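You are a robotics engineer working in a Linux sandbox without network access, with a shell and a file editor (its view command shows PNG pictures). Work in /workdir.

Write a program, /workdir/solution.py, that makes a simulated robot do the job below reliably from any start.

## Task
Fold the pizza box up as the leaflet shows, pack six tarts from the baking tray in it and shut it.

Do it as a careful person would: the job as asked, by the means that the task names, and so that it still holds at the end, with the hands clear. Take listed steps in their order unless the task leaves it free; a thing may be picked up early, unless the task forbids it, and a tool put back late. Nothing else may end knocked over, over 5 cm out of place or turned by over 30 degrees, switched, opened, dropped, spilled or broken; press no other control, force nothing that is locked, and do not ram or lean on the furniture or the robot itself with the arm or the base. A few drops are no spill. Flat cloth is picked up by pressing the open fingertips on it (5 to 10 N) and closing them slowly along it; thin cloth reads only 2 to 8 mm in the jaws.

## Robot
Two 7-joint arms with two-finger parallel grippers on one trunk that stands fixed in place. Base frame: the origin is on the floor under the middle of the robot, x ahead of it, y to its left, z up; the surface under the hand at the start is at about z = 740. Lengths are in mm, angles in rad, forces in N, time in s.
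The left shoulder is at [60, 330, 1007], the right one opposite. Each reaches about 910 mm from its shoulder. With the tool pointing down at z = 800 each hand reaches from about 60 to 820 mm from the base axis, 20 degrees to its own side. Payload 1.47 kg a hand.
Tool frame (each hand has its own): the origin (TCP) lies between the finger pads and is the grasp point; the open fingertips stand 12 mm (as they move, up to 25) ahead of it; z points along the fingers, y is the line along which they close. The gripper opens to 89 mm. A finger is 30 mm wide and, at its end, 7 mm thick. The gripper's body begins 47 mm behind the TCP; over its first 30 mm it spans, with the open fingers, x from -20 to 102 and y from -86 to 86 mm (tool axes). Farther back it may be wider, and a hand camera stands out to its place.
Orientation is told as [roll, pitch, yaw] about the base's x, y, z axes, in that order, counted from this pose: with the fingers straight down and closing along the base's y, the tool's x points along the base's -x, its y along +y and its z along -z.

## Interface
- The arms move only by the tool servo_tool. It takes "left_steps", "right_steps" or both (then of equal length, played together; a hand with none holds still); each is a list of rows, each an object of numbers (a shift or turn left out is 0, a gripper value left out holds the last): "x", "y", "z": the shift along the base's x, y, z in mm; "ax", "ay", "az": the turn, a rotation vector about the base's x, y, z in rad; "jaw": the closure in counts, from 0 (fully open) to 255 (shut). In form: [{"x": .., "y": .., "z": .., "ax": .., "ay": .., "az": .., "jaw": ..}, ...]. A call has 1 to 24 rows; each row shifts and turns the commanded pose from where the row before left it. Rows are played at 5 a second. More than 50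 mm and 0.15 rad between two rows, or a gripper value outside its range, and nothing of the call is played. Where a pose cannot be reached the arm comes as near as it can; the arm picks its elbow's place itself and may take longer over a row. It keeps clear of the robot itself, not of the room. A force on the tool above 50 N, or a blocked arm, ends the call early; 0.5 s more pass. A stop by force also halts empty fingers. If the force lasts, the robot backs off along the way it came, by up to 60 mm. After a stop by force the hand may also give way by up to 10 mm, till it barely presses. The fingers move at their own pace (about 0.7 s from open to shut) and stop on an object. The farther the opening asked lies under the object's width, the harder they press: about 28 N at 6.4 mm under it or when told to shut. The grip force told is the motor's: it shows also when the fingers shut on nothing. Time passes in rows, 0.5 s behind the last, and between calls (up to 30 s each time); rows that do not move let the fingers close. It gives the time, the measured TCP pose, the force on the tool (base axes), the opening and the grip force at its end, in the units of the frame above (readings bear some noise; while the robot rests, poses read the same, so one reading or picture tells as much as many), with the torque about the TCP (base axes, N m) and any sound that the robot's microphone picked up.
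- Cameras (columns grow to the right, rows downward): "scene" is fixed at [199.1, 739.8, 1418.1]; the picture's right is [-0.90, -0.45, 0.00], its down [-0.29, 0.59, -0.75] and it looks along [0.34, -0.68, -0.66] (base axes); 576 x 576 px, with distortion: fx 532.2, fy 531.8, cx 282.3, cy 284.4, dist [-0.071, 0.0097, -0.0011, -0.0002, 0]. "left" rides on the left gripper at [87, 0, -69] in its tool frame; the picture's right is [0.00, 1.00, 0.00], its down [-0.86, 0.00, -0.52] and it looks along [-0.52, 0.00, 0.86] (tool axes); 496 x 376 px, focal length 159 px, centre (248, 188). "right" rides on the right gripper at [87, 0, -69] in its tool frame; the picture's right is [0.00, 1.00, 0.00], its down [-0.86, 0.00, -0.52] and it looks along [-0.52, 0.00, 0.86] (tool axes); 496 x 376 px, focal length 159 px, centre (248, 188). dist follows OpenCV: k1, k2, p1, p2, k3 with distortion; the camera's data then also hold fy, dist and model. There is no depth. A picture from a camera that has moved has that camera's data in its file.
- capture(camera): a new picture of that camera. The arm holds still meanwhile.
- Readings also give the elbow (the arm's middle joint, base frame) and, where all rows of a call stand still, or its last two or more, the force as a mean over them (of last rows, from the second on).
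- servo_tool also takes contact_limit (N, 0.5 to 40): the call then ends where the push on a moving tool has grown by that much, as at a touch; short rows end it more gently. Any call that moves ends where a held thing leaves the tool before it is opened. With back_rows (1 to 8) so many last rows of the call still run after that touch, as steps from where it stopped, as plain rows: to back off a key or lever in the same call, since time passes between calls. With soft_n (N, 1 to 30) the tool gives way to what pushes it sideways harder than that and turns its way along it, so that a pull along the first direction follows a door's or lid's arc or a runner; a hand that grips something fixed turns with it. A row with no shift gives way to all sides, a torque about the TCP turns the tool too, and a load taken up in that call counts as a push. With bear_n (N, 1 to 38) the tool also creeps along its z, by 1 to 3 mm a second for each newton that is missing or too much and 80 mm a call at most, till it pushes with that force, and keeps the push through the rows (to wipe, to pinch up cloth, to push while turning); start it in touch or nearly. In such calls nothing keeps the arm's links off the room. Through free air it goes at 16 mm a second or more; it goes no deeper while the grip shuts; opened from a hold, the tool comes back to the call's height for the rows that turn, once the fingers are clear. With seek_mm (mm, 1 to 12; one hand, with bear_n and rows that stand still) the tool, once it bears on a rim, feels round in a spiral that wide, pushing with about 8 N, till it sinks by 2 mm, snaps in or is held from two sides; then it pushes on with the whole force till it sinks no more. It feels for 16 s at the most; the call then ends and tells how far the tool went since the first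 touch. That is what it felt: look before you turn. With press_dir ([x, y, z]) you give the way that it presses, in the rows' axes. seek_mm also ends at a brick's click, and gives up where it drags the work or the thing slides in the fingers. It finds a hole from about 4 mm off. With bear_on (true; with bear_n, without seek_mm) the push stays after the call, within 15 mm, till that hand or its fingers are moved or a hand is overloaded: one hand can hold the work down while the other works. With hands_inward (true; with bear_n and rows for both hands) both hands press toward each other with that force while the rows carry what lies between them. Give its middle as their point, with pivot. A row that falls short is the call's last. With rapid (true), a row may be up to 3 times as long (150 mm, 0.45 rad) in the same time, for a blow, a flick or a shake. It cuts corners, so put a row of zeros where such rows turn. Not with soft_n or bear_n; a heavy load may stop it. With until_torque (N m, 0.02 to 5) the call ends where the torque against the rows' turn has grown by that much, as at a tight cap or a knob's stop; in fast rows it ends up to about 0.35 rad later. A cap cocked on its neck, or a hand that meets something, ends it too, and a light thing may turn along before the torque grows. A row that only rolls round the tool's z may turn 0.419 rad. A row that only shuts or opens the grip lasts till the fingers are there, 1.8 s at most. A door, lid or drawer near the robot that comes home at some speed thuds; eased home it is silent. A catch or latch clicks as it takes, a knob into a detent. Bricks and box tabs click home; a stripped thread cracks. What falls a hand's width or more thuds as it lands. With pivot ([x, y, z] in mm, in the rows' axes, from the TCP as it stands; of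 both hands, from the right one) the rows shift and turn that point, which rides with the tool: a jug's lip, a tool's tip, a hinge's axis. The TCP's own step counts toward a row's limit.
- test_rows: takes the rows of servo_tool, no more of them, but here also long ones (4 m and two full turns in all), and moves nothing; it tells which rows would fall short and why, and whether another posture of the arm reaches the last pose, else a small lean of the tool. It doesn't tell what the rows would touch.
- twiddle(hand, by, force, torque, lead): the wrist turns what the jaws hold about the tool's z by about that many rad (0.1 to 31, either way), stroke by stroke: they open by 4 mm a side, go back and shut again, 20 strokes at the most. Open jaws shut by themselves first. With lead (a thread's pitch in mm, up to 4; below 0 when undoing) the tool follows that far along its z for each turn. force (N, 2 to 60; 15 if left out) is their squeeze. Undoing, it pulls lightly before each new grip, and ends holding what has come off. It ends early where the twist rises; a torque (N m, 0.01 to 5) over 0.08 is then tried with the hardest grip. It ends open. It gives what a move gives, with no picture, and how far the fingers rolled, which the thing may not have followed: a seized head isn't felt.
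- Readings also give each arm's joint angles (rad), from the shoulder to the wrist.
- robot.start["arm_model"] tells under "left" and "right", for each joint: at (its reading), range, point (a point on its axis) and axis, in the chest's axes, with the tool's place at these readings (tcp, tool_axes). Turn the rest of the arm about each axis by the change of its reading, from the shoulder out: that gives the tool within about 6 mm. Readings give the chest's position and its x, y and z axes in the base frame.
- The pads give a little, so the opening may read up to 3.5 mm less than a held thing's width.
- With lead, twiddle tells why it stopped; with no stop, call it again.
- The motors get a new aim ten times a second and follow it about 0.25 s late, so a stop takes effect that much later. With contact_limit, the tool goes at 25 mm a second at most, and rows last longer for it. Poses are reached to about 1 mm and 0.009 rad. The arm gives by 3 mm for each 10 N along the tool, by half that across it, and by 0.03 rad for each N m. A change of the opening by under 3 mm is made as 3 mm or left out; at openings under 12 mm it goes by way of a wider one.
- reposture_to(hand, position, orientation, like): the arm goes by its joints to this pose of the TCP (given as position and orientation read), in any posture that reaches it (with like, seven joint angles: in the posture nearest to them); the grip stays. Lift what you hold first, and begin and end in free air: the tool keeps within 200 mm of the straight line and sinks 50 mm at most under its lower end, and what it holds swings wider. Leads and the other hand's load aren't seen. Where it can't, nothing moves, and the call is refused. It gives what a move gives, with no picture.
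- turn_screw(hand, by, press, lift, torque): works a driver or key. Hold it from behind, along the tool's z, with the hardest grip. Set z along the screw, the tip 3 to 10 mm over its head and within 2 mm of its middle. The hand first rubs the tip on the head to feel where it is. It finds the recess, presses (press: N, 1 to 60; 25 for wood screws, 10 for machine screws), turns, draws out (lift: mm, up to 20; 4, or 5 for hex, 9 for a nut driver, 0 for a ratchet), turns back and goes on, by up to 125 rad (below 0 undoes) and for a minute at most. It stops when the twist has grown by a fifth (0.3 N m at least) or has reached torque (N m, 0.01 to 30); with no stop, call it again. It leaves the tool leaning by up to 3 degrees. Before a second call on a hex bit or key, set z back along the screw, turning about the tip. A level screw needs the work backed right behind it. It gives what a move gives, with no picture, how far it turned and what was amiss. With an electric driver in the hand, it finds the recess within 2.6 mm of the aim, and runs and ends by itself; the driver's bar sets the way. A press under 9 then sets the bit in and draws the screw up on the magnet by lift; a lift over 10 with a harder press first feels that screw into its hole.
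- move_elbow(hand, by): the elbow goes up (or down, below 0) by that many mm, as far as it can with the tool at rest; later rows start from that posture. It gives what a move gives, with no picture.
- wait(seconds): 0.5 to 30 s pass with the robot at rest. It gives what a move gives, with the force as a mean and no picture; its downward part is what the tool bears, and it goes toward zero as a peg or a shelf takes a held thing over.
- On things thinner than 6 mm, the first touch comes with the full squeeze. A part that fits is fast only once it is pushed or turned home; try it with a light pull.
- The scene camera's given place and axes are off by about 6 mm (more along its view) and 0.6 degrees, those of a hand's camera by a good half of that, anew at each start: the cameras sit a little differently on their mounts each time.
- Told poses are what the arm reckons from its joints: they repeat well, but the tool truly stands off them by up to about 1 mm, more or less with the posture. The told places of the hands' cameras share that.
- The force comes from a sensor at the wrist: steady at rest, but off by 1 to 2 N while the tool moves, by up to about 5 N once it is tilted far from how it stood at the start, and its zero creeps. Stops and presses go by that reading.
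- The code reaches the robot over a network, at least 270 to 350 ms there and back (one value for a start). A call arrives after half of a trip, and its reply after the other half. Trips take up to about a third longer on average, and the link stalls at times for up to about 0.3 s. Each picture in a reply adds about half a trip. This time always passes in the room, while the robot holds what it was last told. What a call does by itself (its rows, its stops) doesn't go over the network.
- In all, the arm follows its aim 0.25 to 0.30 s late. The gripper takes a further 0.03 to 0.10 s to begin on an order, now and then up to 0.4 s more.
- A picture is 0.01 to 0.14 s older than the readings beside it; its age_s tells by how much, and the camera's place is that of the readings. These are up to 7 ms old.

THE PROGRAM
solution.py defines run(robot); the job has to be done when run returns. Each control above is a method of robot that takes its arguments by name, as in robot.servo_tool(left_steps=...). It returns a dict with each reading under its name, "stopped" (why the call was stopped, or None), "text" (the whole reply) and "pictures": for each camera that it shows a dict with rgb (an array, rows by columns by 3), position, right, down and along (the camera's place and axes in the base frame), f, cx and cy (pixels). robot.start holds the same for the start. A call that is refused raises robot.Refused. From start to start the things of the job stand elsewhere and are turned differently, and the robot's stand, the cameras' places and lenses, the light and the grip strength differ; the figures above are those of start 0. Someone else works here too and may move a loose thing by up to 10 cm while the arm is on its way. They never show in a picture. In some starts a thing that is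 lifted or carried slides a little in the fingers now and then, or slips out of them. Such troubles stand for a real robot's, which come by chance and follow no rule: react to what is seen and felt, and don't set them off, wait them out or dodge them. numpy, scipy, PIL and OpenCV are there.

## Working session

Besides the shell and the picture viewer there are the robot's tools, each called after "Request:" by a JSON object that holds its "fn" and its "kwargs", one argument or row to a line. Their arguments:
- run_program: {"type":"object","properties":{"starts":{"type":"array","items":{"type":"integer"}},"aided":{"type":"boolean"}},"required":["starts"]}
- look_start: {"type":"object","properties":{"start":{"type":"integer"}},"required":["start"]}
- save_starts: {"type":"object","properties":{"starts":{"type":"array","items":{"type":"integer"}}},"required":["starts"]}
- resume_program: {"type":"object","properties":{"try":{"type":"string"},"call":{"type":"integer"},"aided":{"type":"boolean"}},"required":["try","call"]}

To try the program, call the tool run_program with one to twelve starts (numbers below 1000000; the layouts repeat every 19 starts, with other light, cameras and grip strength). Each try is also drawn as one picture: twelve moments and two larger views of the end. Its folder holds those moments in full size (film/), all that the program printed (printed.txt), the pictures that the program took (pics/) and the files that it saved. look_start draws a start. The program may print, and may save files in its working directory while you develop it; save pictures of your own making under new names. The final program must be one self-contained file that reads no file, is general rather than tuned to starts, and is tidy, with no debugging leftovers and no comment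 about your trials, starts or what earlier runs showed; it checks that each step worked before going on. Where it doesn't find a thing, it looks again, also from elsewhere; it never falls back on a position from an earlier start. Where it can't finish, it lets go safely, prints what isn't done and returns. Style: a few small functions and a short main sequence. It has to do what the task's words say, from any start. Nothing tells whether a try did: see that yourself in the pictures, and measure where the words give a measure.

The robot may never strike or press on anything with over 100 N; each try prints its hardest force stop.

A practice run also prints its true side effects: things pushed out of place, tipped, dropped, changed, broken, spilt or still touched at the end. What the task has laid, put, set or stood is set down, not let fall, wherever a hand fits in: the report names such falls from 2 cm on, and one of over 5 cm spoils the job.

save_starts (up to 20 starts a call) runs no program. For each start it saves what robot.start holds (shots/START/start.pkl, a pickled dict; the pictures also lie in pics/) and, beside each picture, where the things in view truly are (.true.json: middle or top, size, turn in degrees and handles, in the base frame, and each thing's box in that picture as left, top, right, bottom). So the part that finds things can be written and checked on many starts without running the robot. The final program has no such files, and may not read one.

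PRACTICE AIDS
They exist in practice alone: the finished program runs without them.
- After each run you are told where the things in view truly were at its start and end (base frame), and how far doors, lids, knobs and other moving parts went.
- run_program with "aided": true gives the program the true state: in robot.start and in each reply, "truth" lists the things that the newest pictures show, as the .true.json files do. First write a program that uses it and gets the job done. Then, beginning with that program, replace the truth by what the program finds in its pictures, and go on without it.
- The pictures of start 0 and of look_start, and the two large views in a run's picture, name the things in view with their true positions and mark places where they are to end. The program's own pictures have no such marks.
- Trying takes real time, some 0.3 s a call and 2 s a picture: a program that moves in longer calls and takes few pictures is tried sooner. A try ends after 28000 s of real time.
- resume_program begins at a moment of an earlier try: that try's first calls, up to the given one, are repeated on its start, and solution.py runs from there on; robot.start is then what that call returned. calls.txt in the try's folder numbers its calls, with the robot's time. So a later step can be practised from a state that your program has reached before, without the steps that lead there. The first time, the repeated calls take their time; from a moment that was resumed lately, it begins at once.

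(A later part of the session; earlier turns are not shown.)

```bash
cd /workdir && cat src/e_fold.py
```

```text
# ------------------------------------------------------------------------- the flat blank

def slanted(hand, point, box):
    """Fingers slanted by 45 degrees, away from the other hand, with their lowest edge at point."""
    axes = box.facing(90, -45) if hand == "left" else box.facing(270, 45)
    return tip_at(point + UP * FINGER * sin(45), axes)


def turned(box, yaw):
    """The flat blank turned to this yaw, about the point that rests when its front is pushed aside."""
    x, y, _ = box.at(0, 300) - turn("z", yaw) @ [0, 300, 0]
    return replace(box, x=x, y=y, yaw=yaw)


def drag_blank(job, x, y):
    """Slide the blank towards a place under the left hand's trailing fingertips, which slip by a third."""
    arms, box = job.arms, job.box
    way = np.array([x - box.x, y - box.y, 0])
    way *= min(1, 120 / np.linalg.norm(way))
    axes = leant(box.facing(180), -way, 17)
    lowest = np.abs(axes[2, :2]) @ [FINGER, SLACK / 2 + 7]
    contact = tip_at(box.at(0, 25, CARD + lowest) - 0.3 * way, axes)
    arms.land("left", contact, 7)
    arms.go("left", arms.aim["left"].shifted(1.5 * way), step=12)
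    arms.go("left", arms.aim["left"].shifted(UP * 25), count=2)
    job.box = replace(box, x=box.x + way[0], y=box.y + way[1])


def turn_blank(job, by):
    """Turn the blank by pushing on the edge of a side, near the front."""
    arms, box = job.arms, job.box

    def beside(place, gap, height):
        return tip_at(place.at(-np.sign(by) * (SIDE_EDGE + FINGER + gap), -85, height), place.facing(180))

    arms.land("left", beside(box, 10, 0), 3, 40)
    height = arms.pose("left").tcp[2] - beside(box, 10, 0).tcp[2] + 1.1       # just off the table, as felt
    arms.go("left", beside(box, 10, height), beside(box, 0, height), count=3)
    path = [turned(box, box.yaw + share * by) for share in np.linspace(0, 1, 15)]
    arms.go("left", *[beside(place, 0, height) for place in path], step=8)
    job.box = path[-1]
    arms.go("left", beside(job.box, 10, 3), beside(job.box, 10, 40), count=2)


def bring_blank(job):
    """Lay the blank beside the tray, where both hands reach all its edges."""
    find_blank(job)
    job.arms.go("left", job.arms.aim["left"]._replace(axes=attitude(90), opening=SLACK))
    find_tray(job)
    x = np.mean(job.tray, axis=0)[0] - 130
    target = Box(np.clip(x, 445, 500), tray_edge(job) + 250, -15)
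    for _ in attempts("the blank cannot be moved into reach", 24):
        box = job.measure("left")
        stage, skew = turned(target, box.yaw), target.yaw - box.yaw
        x, y = (np.clip(stage.x, 480, 515), stage.y) if abs(skew) > 4 else (target.x, target.y)
        if np.hypot(box.x - x, box.y - y) > (30 if abs(skew) > 4 else 14):
            drag_blank(job, x, y)
        elif abs(skew) > 4:
            turn_blank(job, np.clip(skew, -20, 20))
        else:
            break
    calibrate(job)


# ------------------------------------------------------------------------ sides and ears

def hold_down(job, hand):
    """Press the bottom panel to the table with this hand, and look at it with the other."""
    arms = job.arms
    if job.holder != hand:
        let_up(job)
        stand_back(job, other(hand))
        box = job.measure(hand)
        contact = slanted(hand, box.at(0, 10, CARD) if hand == "left" else box.at(15, -35, CARD), box)
        arms.go(hand, contact.shifted(UP * 80), step=25)
        arms.land(hand, contact, min(32, 26 / arms.give(hand)[2, 2]))      # yielding farther counts as blocked
        job.holder, job.pressing = hand, arms.aim[hand]
    job.measure(other(hand))


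def bracing(job, force):
    """The pose in which the hand that holds the box down also pushes it along the table."""
    return job.pressing.shifted(job.arms.give(job.holder) @ force)


def let_up(job):
    """Take away the hand that presses the box down."""
    hand, job.holder = job.holder, None
    if hand:
        pose = job.arms.aim[hand]._replace(tcp=job.arms.pose(hand).tcp)
        job.arms.go(hand, pose.shifted(UP * 3), pose.shifted(UP * 130), count=3)


def stand_back(job, hand):
    """Leave the room over the box's bottom to the other hand."""
    job.arms.go(hand, tip_at(job.box.at(-20, 210 if hand == "left" else -200, 130), job.box.facing(180)))


def break_side(job, crease, inward, push=16.5, lift=6.4):
    """Push on a flat side's free edge and lift it by friction, so that its crease keeps a bend.

    Returns the point of the crease as it was felt.
    """
    arms, length = job.arms, SIDE_EDGE - HALF_U

    def at(distance, height, force=np.zeros(3)):
        point = crease - inward * (distance + FINGER) + UP * height
        return tip_at(point + arms.give("left") @ force, job.box.facing(180))

    arms.land("left", at(length + 6, 0), 2, 90)
    arms.move({"left": [at(length, 0, inward * push * 0.7 - UP * 6)],
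               "right": [bracing(job, -inward * 7)]}, count=10)
    crease = arms.pose("left").opened(SLACK).tip + inward * (length + FINGER)
    path = [at(length, 0, inward * push - UP * 3)]
    for angle in np.r_[0:20:3, 22:51:4]:
        along, normal = inward * cos(angle) - UP * sin(angle), inward * sin(angle) + UP * cos(angle)
        path.append(at(length * cos(angle), length * sin(angle),
                       push * along + lift * min(1, angle / 15) * normal))
    arms.move({"left": path, "right": [bracing(job, -inward * 11)] * len(path)})
    arms.move({"left": [at(length + 8, 27), at(length + 8, 3)], "right": [job.pressing] * 2}, count=3)
    return crease


def roll_side(job, crease, inward, push):
    """Get under a side that stands off the table and bend it well past upright."""
    arms, box, give = job.arms, job.box, job.arms.give("left")

    def at(distance, height, push=6.0, press=0.0):
        point = crease - inward * (distance + FINGER) + UP * height + box.way(0, 50)
        return tip_at(point + give @ (inward * push - UP * press), box.facing(180))

    def against(angle):
        return at(33 * cos(angle) + CARD / 2 * sin(angle), CARD / 2 * (1 - cos(angle)) + 33 * sin(angle),
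                  7.5 * sin(angle), -7.5 * cos(angle))

    free = arms.force("left")
    arms.move({"left": [at(53, 3, 0)], "right": [bracing(job, -inward * 8)]})
    arms.go("left", at(43, 3, 1), at(37, 13, 3), at(30, 22, 5), at(20, 30), at(10, 33),
            *[against(angle) for angle in (90, 105, 120, 135, 145, 152)], count=3)
    for _ in range(3):
        felt = np.linalg.norm(arms.force("left") - free)
        arms.go("left", arms.aim["left"].shifted(give @ (0.5 * inward - UP) * np.clip(push - felt, -5, 5)), count=2)
    arms.wait(10)
    arms.go("left", at(-22, 30), at(-5, 38), at(20, 45), at(25, 90), step=15)
    arms.go("right", job.pressing)


def fold_side(job, su):
    name = ("side", su)
    for attempt in attempts("a side wall does not stay up", 4):
        box = job.measure("left", name)
        if box.fold(name) > 80:
            return
        crease, inward = box.at(su * HALF_U, 0), box.way(-su, 0)
        if box.fold(name) < 15:
            crease = break_side(job, crease, inward)
        else:
            start = tip_at(box.at(su * (SIDE_EDGE + 8 + FINGER), 0, 3), box.facing(180))
            job.arms.settle("left", start.shifted(UP * 90), start)
        roll_side(job, crease, inward, 19 + 2 * attempt)
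        job.box = box.folded({name: 88.0, ("ear", su, FRONT): -15.0, ("ear", su, BACK): -15.0})


def fold_sides(job):
    hold_down(job, "right")
    for su in (NEAR, FAR):
        fold_side(job, su)


def fold_ear(job, hand, su, sv):
    """Sweep an ear round its upright crease with the shut fingers."""
    arms, name = job.arms, ("ear", su, sv)

    def at(angle, height=10.0):
        clear = 11 * abs(sin(angle)) + FINGER * abs(cos(angle)) + CARD / 2
        along, inward = 30 * cos(angle) + clear * sin(angle), 30 * sin(angle) - clear * cos(angle)
        point = job.box.at(su * (HALF_U - inward), sv * (EAR_CREASE + along), height)
        return reaching(hand, tip_at(point, job.box.facing(180)))

    for _ in attempts("an ear does not stay folded in", 4):
        if job.box.fold(name) > 60:
            return
        hold_down(job, other(hand))
        arms.settle(hand, at(-60, 80), at(-60, 55))
        if arms.go(hand, *[at(angle) for angle in np.linspace(-60, 152, 15)], touch=8):
            arms.wait(5)
            arms.go(hand, at(130), at(100), at(80), at(65), step=20)
            job.box = job.box.folded({name: 88.0})
        arms.go(hand, reaching(hand, arms.aim[hand].shifted(UP * 70)), step=20)
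        job.measure(hand, name)


def fold_ears(job):
    for hand, sv in (("left", BACK), ("right", FRONT)):
        for su in (FAR, NEAR):
            fold_ear(job, hand, su, sv)


# ------------------------------------------------------------------------------- the front

def lift_front(job):
    """Lift the front panels' edge with one finger, get the other one under it and bend their crease."""
    arms, box = job.arms, job.box
    edge, spread = box.at(0, FRONT_EDGE), 21.5

    def at(finger, depth, height, slope=0.0, lean=0.0, push=0.0, press=0.0):
        """The near (-1), the far (1) or both (0) fingers on the edge; slope raises the far one."""
        axes = box.axes @ turn("x", lean) @ turn("z", 5 * finger) @ turn("y", -slope) @ attitude(270)
        corner = edge + box.way(finger * spread, depth, height) + arms.give("right") @ box.way(0, push, -press)
        return tip_at(corner - axes[:, 0] * FINGER, axes, 2 * spread - 7, finger * spread)

    arms.land("right", at(1, -6, 0), 3, 90)
    arms.go("right", at(1, 0, 0, push=6, press=5), count=7)
    edge = edge + arms.pose("right").tcp - at(1, 0, 0).tcp
    arms.go("right", *[at(*stage) for stage in (
        (1, 0, 0, 0, 0, 9, 3), (1, 0, 4, 4, 0, 9), (1, 0.3, 8, 8, 0, 9), (1, 0.8, 11, 12, 0, 9),
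        (0, 0.8, 6.5, 12, 0, 9), (-1, 1.5, 2, 12, 0, 9), (-1, 4, 8, 8, 8, 9), (0, 9, 16, 0, 25, 9),
        (0, 17, 28, 0, 30, 8), (0, 27, 44, 0, 30, 6), (0, 41, 59, 0, 30, 5), (0, 56, 69, 0, 25, 4))], count=2)
    arms.go("right", at(0, 15, 45, 0, 25), at(0, -25, 40, 0, 15), at(0, -35, 60), count=2)


def pushing_front(job, wall, bend, lean, reach, push, opening=0.0):
    """The right hand's inner finger on the outside of the front panels, `reach` from their free edge."""
    top = max(bend / 2, bend - 13)
    box = job.box.folded({"front": wall, "top": top, "inner": bend - top})
    axes, (_, along, normal) = box.facing(180, lean), box.panel("inner")[0].T
    if wall + bend < 90 - lean:
        along, normal = axes[:, 2], -axes[:, 1]
    point = box.on("inner", 0, FRONT_EDGE, -CARD / 2) + along * reach
    return tip_at(point + job.arms.give("right") @ normal * push, axes, opening, -opening / 2 - 7)


def raise_front(job):
    """Push the lifted front panels upright, bend them at the wall's top and open the jaws over it.

    The jaws are shut for the push, as a single finger folds up when its back is pushed.
    Returns False if the panels were not felt.
    """
    arms = job.arms
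    start = pushing_front(job, 18, 0, 0, 18, 0).shifted(job.box.way(0, -10))
    arms.settle("right", start.shifted(UP * 40), start)
    free = arms.force("right")
    arms.go("right", *[pushing_front(job, *stage) for stage in (
        (20, 2, 10, 18, 0), (28, 8, 20, 18, 2), (38, 10, 20, 18, 2), (50, 10, 15, 18, 2), (62, 10, 5, 18, 2),
        (75, 12, 0, 18, 2), (88, 14, 0, 18, 2), (90, 28, 0, 18, 6), (90, 40, 2, 17, 7), (90, 52, 4, 16, 7),
        (90, 63, 5, 14, 7), (90, 73, 5, 13, 6))], count=2)
    arms.wait(3)
    if np.linalg.norm(arms.force("right") - free) < 1.5:
        return False
    job.box = job.box.folded({"front": 50.0, "top": 57.0, "inner": 50.0})
    arms.go("right", *[pushing_front(job, 90, 73, 5, 9 - opening / 20, 6, opening) for opening in range(13, 62, 4)])
    arms.go("right", *[pushing_front(job, 90, bend, 8, 5, 5, opening) for bend, opening in (
        (82, 61), (92, 61), (94, 57), (96, 53), (97, 49), (98, 45))], count=2)
    return True


def catch_front(job):
    """Push a front that has sprung back upright again with the outer finger, the inner one over its top."""
    box = job.box
    job.arms.go("right", *[tip_at(box.at(0, depth - HALF_V, height), box.facing(180, lean), opening, opening / 2)
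                           for depth, height, lean, opening in (
        (-75, 90, 50, 70), (-60, 12, 50, 70), (-35, 12, 50, 70), (-20, 28, 50, 70), (-1, 38, 50, 70),
        (-1, 38, 50, 52), (-1, 38, 30, 46), (-1, 37, 8, 42))], count=3)


def roll_front_over(job):
    """With a finger on either side of the wall, turn the inner wall down and pinch it to the wall."""
    arms, box = job.arms, job.box

    def inner_finger(depth, height, opening, press=0.0, lean=0.0):
        point = box.at(0, depth - HALF_V, height) - arms.give("right") @ UP * press
        return tip_at(point, box.facing(180, lean), opening, -opening / 2)

    for bend, reach, opening, lean in ((100, 31, 42, 8), (108, 32, 42, 6), (116, 34, 42, 4), (125, 36, 42, 2),
                                       (135, 38, 38, 0), (145, 40, 33, 0), (153, 42, 29, 0)):
        arms.go("right", inner_finger(6.5 + reach * sin(bend) - CARD / 2 * cos(bend),
                                      45.5 + reach * cos(bend) + CARD / 2 * sin(bend), opening, 6, lean), count=2)
    arms.go("right", inner_finger(27, 4, 29, 2), count=2)
    # The fingers rise as they shut, which lifts the tabs over the bottom panel.
    for opening, height in ((23, 4), (17, 6), (11, 9), (0, 11), (0, 14), (0, 18)):
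        arms.go("right", inner_finger(opening / 2 + max(opening, 9.7) / 2 - CARD / 2, height, opening), count=3)
        if opening == 0 and arms.width("right") < 11.5:
            break
    arms.go("right", inner_finger(18, height, 29), count=3)
    arms.go("right", inner_finger(18, 80, 29), count=4)


def press_front_home(job):
    arms = job.arms
    top = tip_at(job.box.at(0, 6 - HALF_V, RIM), job.box.facing(180), 0)
    arms.land("right", top, 5, 25)
    give = arms.give("right")
    arms.go("right", *[top.shifted(-give @ UP * push) for push in (10, 15, 20, 25, 30, 30)], count=3)
    arms.go("right", top.shifted(UP * 25), count=3)


def fold_front(job):
    arms = job.arms
    for _ in attempts("the front wall does not lock", 4):
        hold_down(job, "left")
        arms.go("left", bracing(job, job.box.way(0, -5)))
        bent = job.box.fold("top") > 0
        (catch_front if bent else lift_front)(job)
        if bent or raise_front(job):
            arms.go("left", job.pressing)
            roll_front_over(job)
            press_front_home(job)
        stand_back(job, "right")
        if arms.heard.count("click") >= 2:
            break
    job.box = job.box.folded({"front": 89.5, "top": 90.0, "inner": 90.0, ("side", NEAR): 89.0, ("side", FAR): 89.0})
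    let_up(job)
```

```bash
cd /workdir && cat src/f_lid.py
```

```text
# --------------------------------------------------------------------- the lid, wings and flap

WALL_MIDDLE = -98.0      # the v of the double front wall's middle


def with_front_at(box, x, y, yaw):
    return replace(box, x=x + WALL_MIDDLE * sin(yaw), y=y - WALL_MIDDLE * cos(yaw), yaw=yaw)


def grip_front(job):
    """Take the box by its front wall with the right hand."""
    arms = job.arms
    for _ in attempts("the front wall cannot be gripped", 4):
        if job.holder == "right":
            return
        box = job.measure("right")
        grip = Pose(box.at(0, WALL_MIDDLE, 14 + tip_length(9)), box.facing(180), 40.0)
        arms.settle("right", grip.shifted(UP * 50))
        if arms.go("right", grip, touch=6, step=10):
            arms.go("right", grip.opened(0), count=4)
        if 6 < arms.width("right") < 13:
            job.holder = "right"
        else:
            release_front(job)


def release_front(job):
    job.holder = None
    job.arms.go("right", job.arms.aim["right"].opened(40), count=3)
    job.arms.go("right", job.arms.aim["right"].shifted(UP * 70), step=25)


def carrying(job, target):
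    """The pose of the right hand that brings the box it holds to target."""
    grip, box = job.arms.aim["right"], job.box
    rotation = target.axes @ box.axes.T
    return Pose(target.at(0, 0) + rotation @ (grip.tcp - box.at(0, 0)), rotation @ grip.axes, 0.0)


def carry(job, x, y, yaw):
    grip_front(job)
    target = with_front_at(job.box, x, y, yaw)
    job.arms.go("right", carrying(job, target), step=15, count=int(abs(yaw - job.box.yaw) / 2) + 1)
    job.box = target


def tip_box(job, tilt):
    for angle in np.linspace(job.box.tilt, tilt, 6)[1:]:
        target = replace(job.box, tilt=angle)
        job.arms.go("right", carrying(job, target), count=2)
        job.box = target


def lid_place(job):
    return 535.0, max(160.0, tray_edge(job) + 75)


def pinching(box, name, u, v, slant, opening, back=0.0):
    """The left hand's jaws round a panel, tips at (u, v), pointing to the front but for slant."""
    axes = box.panel(name)[0] @ turn("z", slant) @ attitude(180, -90)
    return Pose(box.on(name, u, v) - axes[:, 2] * (tip_length(CARD) + back), axes, opening)


def pinch(job, grip):
    """Shut the left hand's jaws at this pose. True if they hold card."""
    job.arms.go("left", grip.opened(0), count=5)
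    return 1.5 < job.arms.width("left") < 6


def raise_lid(job):
    """Tip the box so that the flap comes off the table, pinch the flap and swing the back wall up."""
    arms = job.arms

    def at_flap(box, opening=0.0, back=0.0):
        return pinching(box, "flap", 0, FLAP_EDGE - 20, 0, opening, back)

    def swing(back, lid, tilt):
        target = replace(job.box, tilt=tilt).folded({"back": back, "lid": lid})
        arms.move({"left": [at_flap(target)], "right": [carrying(job, target)]}, count=4)
        job.box = target

    arms.go("left", tip_at(job.box.at(0, 200, 260), job.box.facing(180)))
    carry(job, *lid_place(job), 25)
    for _ in attempts("the back wall does not stay raised", 4):
        box = job.measure("left", "back")
        if box.fold("back") > 22:
            return
        tip_box(job, 15)
        job.box = job.box.folded({"back": box.fold("back") - 3, "lid": -2.0})
        arms.go("left", Pose(box.at(0, 450, 220), box.facing(180, -45), 80), at_flap(job.box, 80, 60))
        arms.settle("left", at_flap(job.box, 80))
        if not pinch(job, at_flap(job.box)):
            arms.go("left", at_flap(job.box, 80), at_flap(job.box, 80, 60), count=4)
            tip_box(job, 0)
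            continue
        for stage in ((5, 3, 10), (13, 5, 5), (20, 8, 0), (35, 8, 0), (50, 8, 0), (65, 8, 0), (80, 8, 0), (90, 8, 0)):
            swing(*stage)
        arms.wait(6)
        arms.go("left", *[at_flap(job.box.folded({"back": back, "lid": lid}))
                          for back, lid in ((80, 6), (70, 4), (60, 2), (48, 0))], count=2)
        job.box = job.box.folded({"back": 48.0, "lid": 0.0})
        arms.go("left", at_flap(job.box, 60), at_flap(job.box, 60, 60), count=4)
        job.box = job.box.folded({"back": 35.0, "lid": 4.0})


class Bend(NamedTuple):
    """How a wing or the flap is folded."""
    name: object
    grip: tuple          # u, v and slant of the pinch
    top: float           # bent to this angle for `dwell` seconds, it will rest at `rest`
    dwell: float
    rest: float
    yaws: tuple          # the box is turned meanwhile, which keeps the left arm within its reach


BENDS = (Bend(("wing", FAR), (118.4, 275, -70), 146, 8, 86, (46, 30)),
         Bend(("wing", NEAR), (-119.4, 290, 60), 146, 8, 86, (-10, -2)),
         Bend("flap", (0, FLAP_EDGE - 18, 0), 115, 0.5, 60, (25, 25)))


def bend_panel(job, bend):
    """Pinch a panel, bend it over and let it go at the angle at which it will rest."""
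    arms, first, now = job.arms, job.box, job.box.fold(bend.name)
    x, y, _ = first.at(0, WALL_MIDDLE)

    def swing(start, end):
        boxes = [with_front_at(first, x, y, first.yaw + np.interp(angle, (now, bend.top), (0, np.diff(bend.yaws)[0])))
                 .folded({bend.name: angle}) for angle in np.linspace(start, end, int(abs(end - start) / 6) + 2)]
        arms.move({"left": [pinching(box, bend.name, *bend.grip, 0) for box in boxes],
                   "right": [carrying(job, box) for box in boxes]})
        job.box = boxes[-1]

    def at(opening, back=0.0):
        return pinching(job.box, bend.name, *bend.grip, opening, back)

    arms.go("left", at(70, 35).shifted(UP * 90), step=30)
    arms.settle("left", at(70, 35), at(70), step=25)
    if pinch(job, at(70)):
        swing(now, bend.top)
        arms.wait(bend.dwell)
        swing(bend.top, bend.rest)
    arms.go("left", at(30), count=3)
    arms.go("left", at(30, 100), step=25)


def fold_wings_and_flap(job):
    for bend in BENDS:
        for _ in attempts("a wing or the flap does not stay folded", 4):
            if job.box.fold(bend.name) > bend.rest - 12:
                break
            carry(job, *lid_place(job), bend.yaws[0])
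            job.measure("left", "back", bend.name)
            bend_panel(job, bend)
            job.measure("left", "back", bend.name)


def set_by_tray(job):
    carry(job, 440, tray_edge(job) + 40, 0)
    release_front(job)


# ------------------------------------------------------------------------------------ tarts

SLOTS = [(56, 50), (-56, 50), (0, 30), (56, -25), (-56, -25), (0, -45)]
AROUND, HOLDING, LETTING_GO = 70.0, 44.5, 60.0      # the jaws' openings at a tart
CARRIED = 55.0           # a tart lifted so high clears the walls


def tart_axes(*places):
    """Fingers down, leaning away from the robot as far as it takes to reach all these places."""
    for lean in (0, 8, 16, 24, 32):
        axes = attitude(180, 0, -lean)
        wrists = [at_tart(place, axes, 75, AROUND).tcp - WRIST * axes[:, 2] for place in places]
        if all(np.linalg.norm(wrist - SHOULDER["right"]) < REACH for wrist in wrists):
            break
    return axes


def at_tart(place, axes, height, opening):
    """The pose that has a tart between the jaws, when it is so high above this place on the tray."""
    tips = 8 + FINGER * abs(axes[2, 0])
    centre = np.r_[place[:2], TABLE + 18 + height]
    return Pose(centre + axes[:, 2] * ((18 - tips) / -axes[2, 2] - tip_length(TART)), axes, opening)


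def finger_room(box, tart, others, twist):
    """How clear the open fingers stay of the other tarts and the walls, with the hand turned so."""
    corners = [tart + turn("z", twist) @ [x, y, 0] for x in (-FINGER, 0, FINGER) for y in (-39, 39)]
    gaps = [np.linalg.norm((corner - other)[:2]) - TART / 2 - 4 for corner in corners for other in others]
    walls = [abs(np.abs((corner - box.at(0, 0)) @ box.axes)[:2].max() - HALF_U) - 18 for corner in corners]
    return min(gaps + walls)


def choose_tart(job, tarts):
    """The tart that is easiest to take, and the turn of the hand for it."""
    def ease(choice):
        tart, twist = choice
        others = [other for other in tarts if other is not tart] + [job.box.at(*slot) for slot in job.packed]
        return min(finger_room(job.box, tart, others, twist), 5) - abs(twist) / 30 - tart[0] / 1000

    return max(((tart, twist) for tart in tarts for twist in range(-75, 76, 15)), key=ease)


def holds_tart(arms):
    return 38 < arms.width("right") < 54 and arms.squeeze("right") > 0.9


def take_tart(job, tart, axes):
    """Follow a tart down by eye, take it gently and lift it. True if the jaws were shut on it."""
    arms = job.arms
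    for height in (75, 28):
        arms.go("right", *[at_tart(tart, axes, height, AROUND)] * 2, step=30)
        seen = [found for found in find_tarts(job.view("right"), tart, 60) if near(found, [tart], 22)]
        if not seen:
            return False
        tart = seen[0]
    if not arms.go("right", at_tart(tart, axes, 25, AROUND), at_tart(tart, axes, 0, AROUND), step=4, touch=2.5):
        return False
    job.source = at_tart(tart, axes, 0, HOLDING)
    arms.go("right", *[job.source.opened(HOLDING + gap) for gap in (10.5, 7, 3.5, 0, 0)], count=2)
    if not holds_tart(arms):
        arms.go("right", job.source.opened(AROUND), count=3)
        return False
    arms.go("right", job.source.shifted(UP * CARRIED), step=15)
    return True


def set_tart(job, slots, axes):
    """Set the tart down in the first of these slots that is clear; note it if it was not lost on the way."""
    arms = job.arms
    for slot in slots:
        goal = job.box.at(*slot)
        arms.go("right", *[at_tart(goal, axes, height, HOLDING) for height in (CARRIED, 28)], step=25)
        arms.go("right", at_tart(goal, axes, -3, HOLDING), step=5, touch=3)
        if arms.pose("right").tcp[2] < at_tart(goal, axes, 11, HOLDING).tcp[2] or not holds_tart(arms):
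            job.packed += [slot] * holds_tart(arms)
            arms.go("right", arms.aim["right"].opened(LETTING_GO), count=3)
            return
        arms.go("right", at_tart(goal, axes, CARRIED, HOLDING), step=15)
    raise Trouble("there is no room for a tart")


def check_box(job):
    """Look into the box, strike empty slots off the list and return the tarts that lie astray in it."""
    box = job.measure("right")
    inside = [tart for tart in find_tarts(job.view("right"), box.at(0, 0), 130) if box.holds(tart)]
    job.packed = [slot for slot in job.packed if near(box.at(*slot), inside, 16)]
    return [tart for tart in inside if not near(tart, [box.at(*slot) for slot in job.packed], 16)]


def behind_lid(box):
    """Where the left hand waits."""
    return Pose(box.at(-30, 360, 290), box.facing(180, -35), SLACK)


def pack_tarts(job):
    arms = job.arms
    arms.go("left", behind_lid(job.box))
    for _ in attempts("not all six tarts are packed", 18):
        pose = arms.aim["right"]
        arms.go("right", pose.shifted(UP * max(0, TABLE + 110 - pose.tcp[2])), step=25)
        astray = check_box(job)
        free = [slot for slot in SLOTS if slot not in job.packed]
        if not free:
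            return
        tarts = astray or survey(job, len(free))
        if tarts:
            tart, twist = choose_tart(job, tarts)
            axes = tart_axes(tart, job.box.at(*free[0]))
            if take_tart(job, tart, turn("z", twist) @ axes):
                set_tart(job, free, axes)


# ---------------------------------------------------------------------------------- shutting

# From open to shut; in the last state but one the flap lies on the front wall.
LID_STATES = [{"back": back, "lid": lid, "flap": 86 if lid > 90 else 54} for back, lid in (
    (31, 0), (38, 6), (45, 14), (50, 24), (55, 33), (60, 42), (63, 50), (66, 56), (69, 60), (75, 61),
    (81, 65), (85, 71), (88, 78), (89, 86), (87, 93))]
# The angles of the back wall and the lid, where the finger pushes, and how the hand leans.
LID_STAGES = [(42, 6, 170, 55), (55, 9, 165, 48), (70, 13, 155, 40), (85, 18, 145, 32), (90, 28, 130, 26),
              (90, 36, 120, 22), (90, 42, 110, 20), (90, 48, 100, 20), (90, 54, 90, 20), (90, 60, 82, 20)]


def pushing_lid(box, back, lid, reach, lean, opening=0.0):
    """The left hand's front finger on the lid's outside, `reach` from the lid's crease."""
    box = box.folded({"back": back, "lid": lid})
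    axes, inward = box.facing(180, -lean), box.panel("lid")[0][:, 2]
    corners = [(0, 0, 0), (0, 7, 0), (0, 13, -5)] + [(0, -7, 0)] * (opening == 0)
    proud = max(inward @ axes @ corner for corner in corners)
    return tip_at(box.on("lid", 0, LID_CREASE + reach, -CARD / 2 - proud), axes, opening, opening / 2)


def swing_lid(job):
    """Push the lid over from wherever it stands, until its flap hangs above the front wall."""
    arms, box = job.arms, job.box
    back, lid = box.fold("back"), box.fold("lid")
    stages = [stage for stage in LID_STAGES if stage[0] + stage[1] > back + lid + 5] or LID_STAGES[-1:]
    (_, _, reach, lean), behind = stages[0], -box.panel("lid")[0][:, 2]
    arms.go("left", behind_lid(box).opened(0),
            pushing_lid(box, back, lid, reach + 15, lean).shifted(behind * 40),
            pushing_lid(box, back, lid, reach + 2, lean).shifted(behind * 12))
    arms.go("left", *[pushing_lid(box, *stage) for stage in stages], count=3)
    arms.go("left", *[pushing_lid(box, 90, 60, 80, 20, opening) for opening in range(15, 86, 7)])
    arms.go("left", pushing_lid(box, 90, 65, 79, 20, 85), count=3)


def tuck_flap(job):
    """Push the flap in with a finger of the right hand while the left one lowers the lid."""
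    arms, box = job.arms, job.box

    def tucking(v, height):
        return tip_at(box.at(0, v, height), box.facing(180, 45), 60, 30)

    arms.move({"right": [tucking(-135, 88)], "left": [pushing_lid(box, 90, 75, 79, 20, 85)]}, count=5)
    arms.go("right", *[tucking(v, height) for v, height in (
        (-108, 83), (-101, 79), (-94, 77), (-88, 75), (-82, 75), (-77, 75))], count=3)
    for lid, v, height in ((78, -79, 67), (81, -81, 60), (84, -83, 57)):
        arms.move({"right": [tucking(v, height)], "left": [pushing_lid(box, 90, lid, 78, 20, 85)]}, count=3)
    arms.go("right", tucking(-100, 58), tucking(-130, 75), count=3)


def lift_flap(job):
    """Get under a flap that lies on the front wall, and raise it above the wall."""
    job.arms.go("right", *[tip_at(job.box.at(0, v, height), job.box.facing(180, 45), 0) for v, height in (
        (-170, 90), (-145, 18), (-112, 18), (-110, 53), (-110, 53), (-150, 53))], count=4)


def press_lid(job):
    """Press the lid home and take both hands away."""
    arms, box = job.arms, job.box
    arms.go("left", *[pushing_lid(box, 90, lid, 77, 16, 85) for lid in (86, 89, 91, 93)], count=3)
    arms.wait(3)
    leave = pushing_lid(box, 90, 90, 70, 16, 85)
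    arms.go("left", leave.shifted(UP * 10), leave.shifted(UP * 100), count=3)
    arms.move({"left": [behind_lid(box)], "right": [arms.aim["right"].shifted(box.way(0, -70, 75))]})


def shut_lid(job):
    """Shut the lid with the left hand, while the right one steadies the box by its front wall."""
    arms = job.arms
    for _ in attempts("the lid does not stay shut", 4):
        box = job.measure("right", states=LID_STATES)
        down = box.fold("back") + box.fold("lid") > 168
        if down and box.fold("flap") > 75:
            return
        if down:
            swing_lid(job)
            lift_flap(job)
        else:
            arms.land("right", tip_at(box.at(0, -94, RIM + 5), box.facing(180, 45), 0), 12, 40)
            swing_lid(job)
            rest = arms.pose("right").opened(0)
            arms.go("right", rest.shifted(box.way(0, -3, 3)), rest.shifted(box.way(0, -45, 15)), count=3)
        tuck_flap(job)
        press_lid(job)


# ------------------------------------------------------------------------------------- the job

def put_back(job):
    """Set the tart in the right hand down where it was taken."""
    arms, source = job.arms, job.source
    here = arms.pose("right").opened(HOLDING)
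    high = source.shifted(UP * CARRIED)
    arms.go("right", here._replace(tcp=np.r_[here.tcp[:2], high.tcp[2]]), high, step=20)
    arms.go("right", source, step=5, touch=3)
    arms.go("right", arms.aim["right"].opened(LETTING_GO), count=3)


def let_go(job):
    """Free both hands from whatever they were doing, the one that holds the box last."""
    arms = job.arms
    for hand in sorted(HANDS, key=lambda hand: hand == job.holder):
        with suppress(Trouble, job.robot.Refused):
            if hand == "right" and job.box and job.box.tilt:
                tip_box(job, 0)
            if hand == "right" and job.source and holds_tart(arms):
                put_back(job)
        with suppress(Trouble, job.robot.Refused):
            pose = arms.pose(hand).shifted(UP * 2)
            if 1.5 < pose.opening < 15 and arms.squeeze(hand) > 10:
                pose = pose.opened(30)
            back = pose.shifted(-90 * pose.axes[:, 2])
            arms.go(hand, pose, count=4)
            arms.go(hand, back, back.shifted(UP * max(0, TABLE + 200 - back.tcp[2])), step=25)
    job.holder = None
    job.box = job.box and replace(job.box, tilt=0.0)


def persist(job, step):
    """Do a step, and begin it anew with free hands where it fails. True once it has worked."""
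    for _ in range(3):
        try:
            step(job)
            return True
        except (Trouble, job.robot.Refused) as trouble:
            print("Letting go:", trouble)
            let_go(job)
    return False


STEPS = (("bring the blank into reach", bring_blank), ("fold the sides up", fold_sides),
         ("fold the ears in", fold_ears), ("fold and lock the front wall", fold_front),
         ("raise the back wall", raise_lid), ("fold the wings and the flap", fold_wings_and_flap),
         ("set the box by the tray", set_by_tray), ("pack the tarts", pack_tarts), ("shut the lid", shut_lid))


def run(robot):
    job = Job(robot)
    for number, (_, step) in enumerate(STEPS):
        if not persist(job, step):
            print("Not done:", ", ".join(name for name, _ in STEPS[number:]))
            return
    print("The box is folded, packed with six tarts and shut.")
```

```bash
cd /workdir && ./mk && tail -3 solution.py
```

```text
    except Exception as e:
        log('=== FAIL',''.join(_tb.format_exc().splitlines(True)[-7:])); 
        for c in ('left','right','scene'): rec.capture(camera=c)
```

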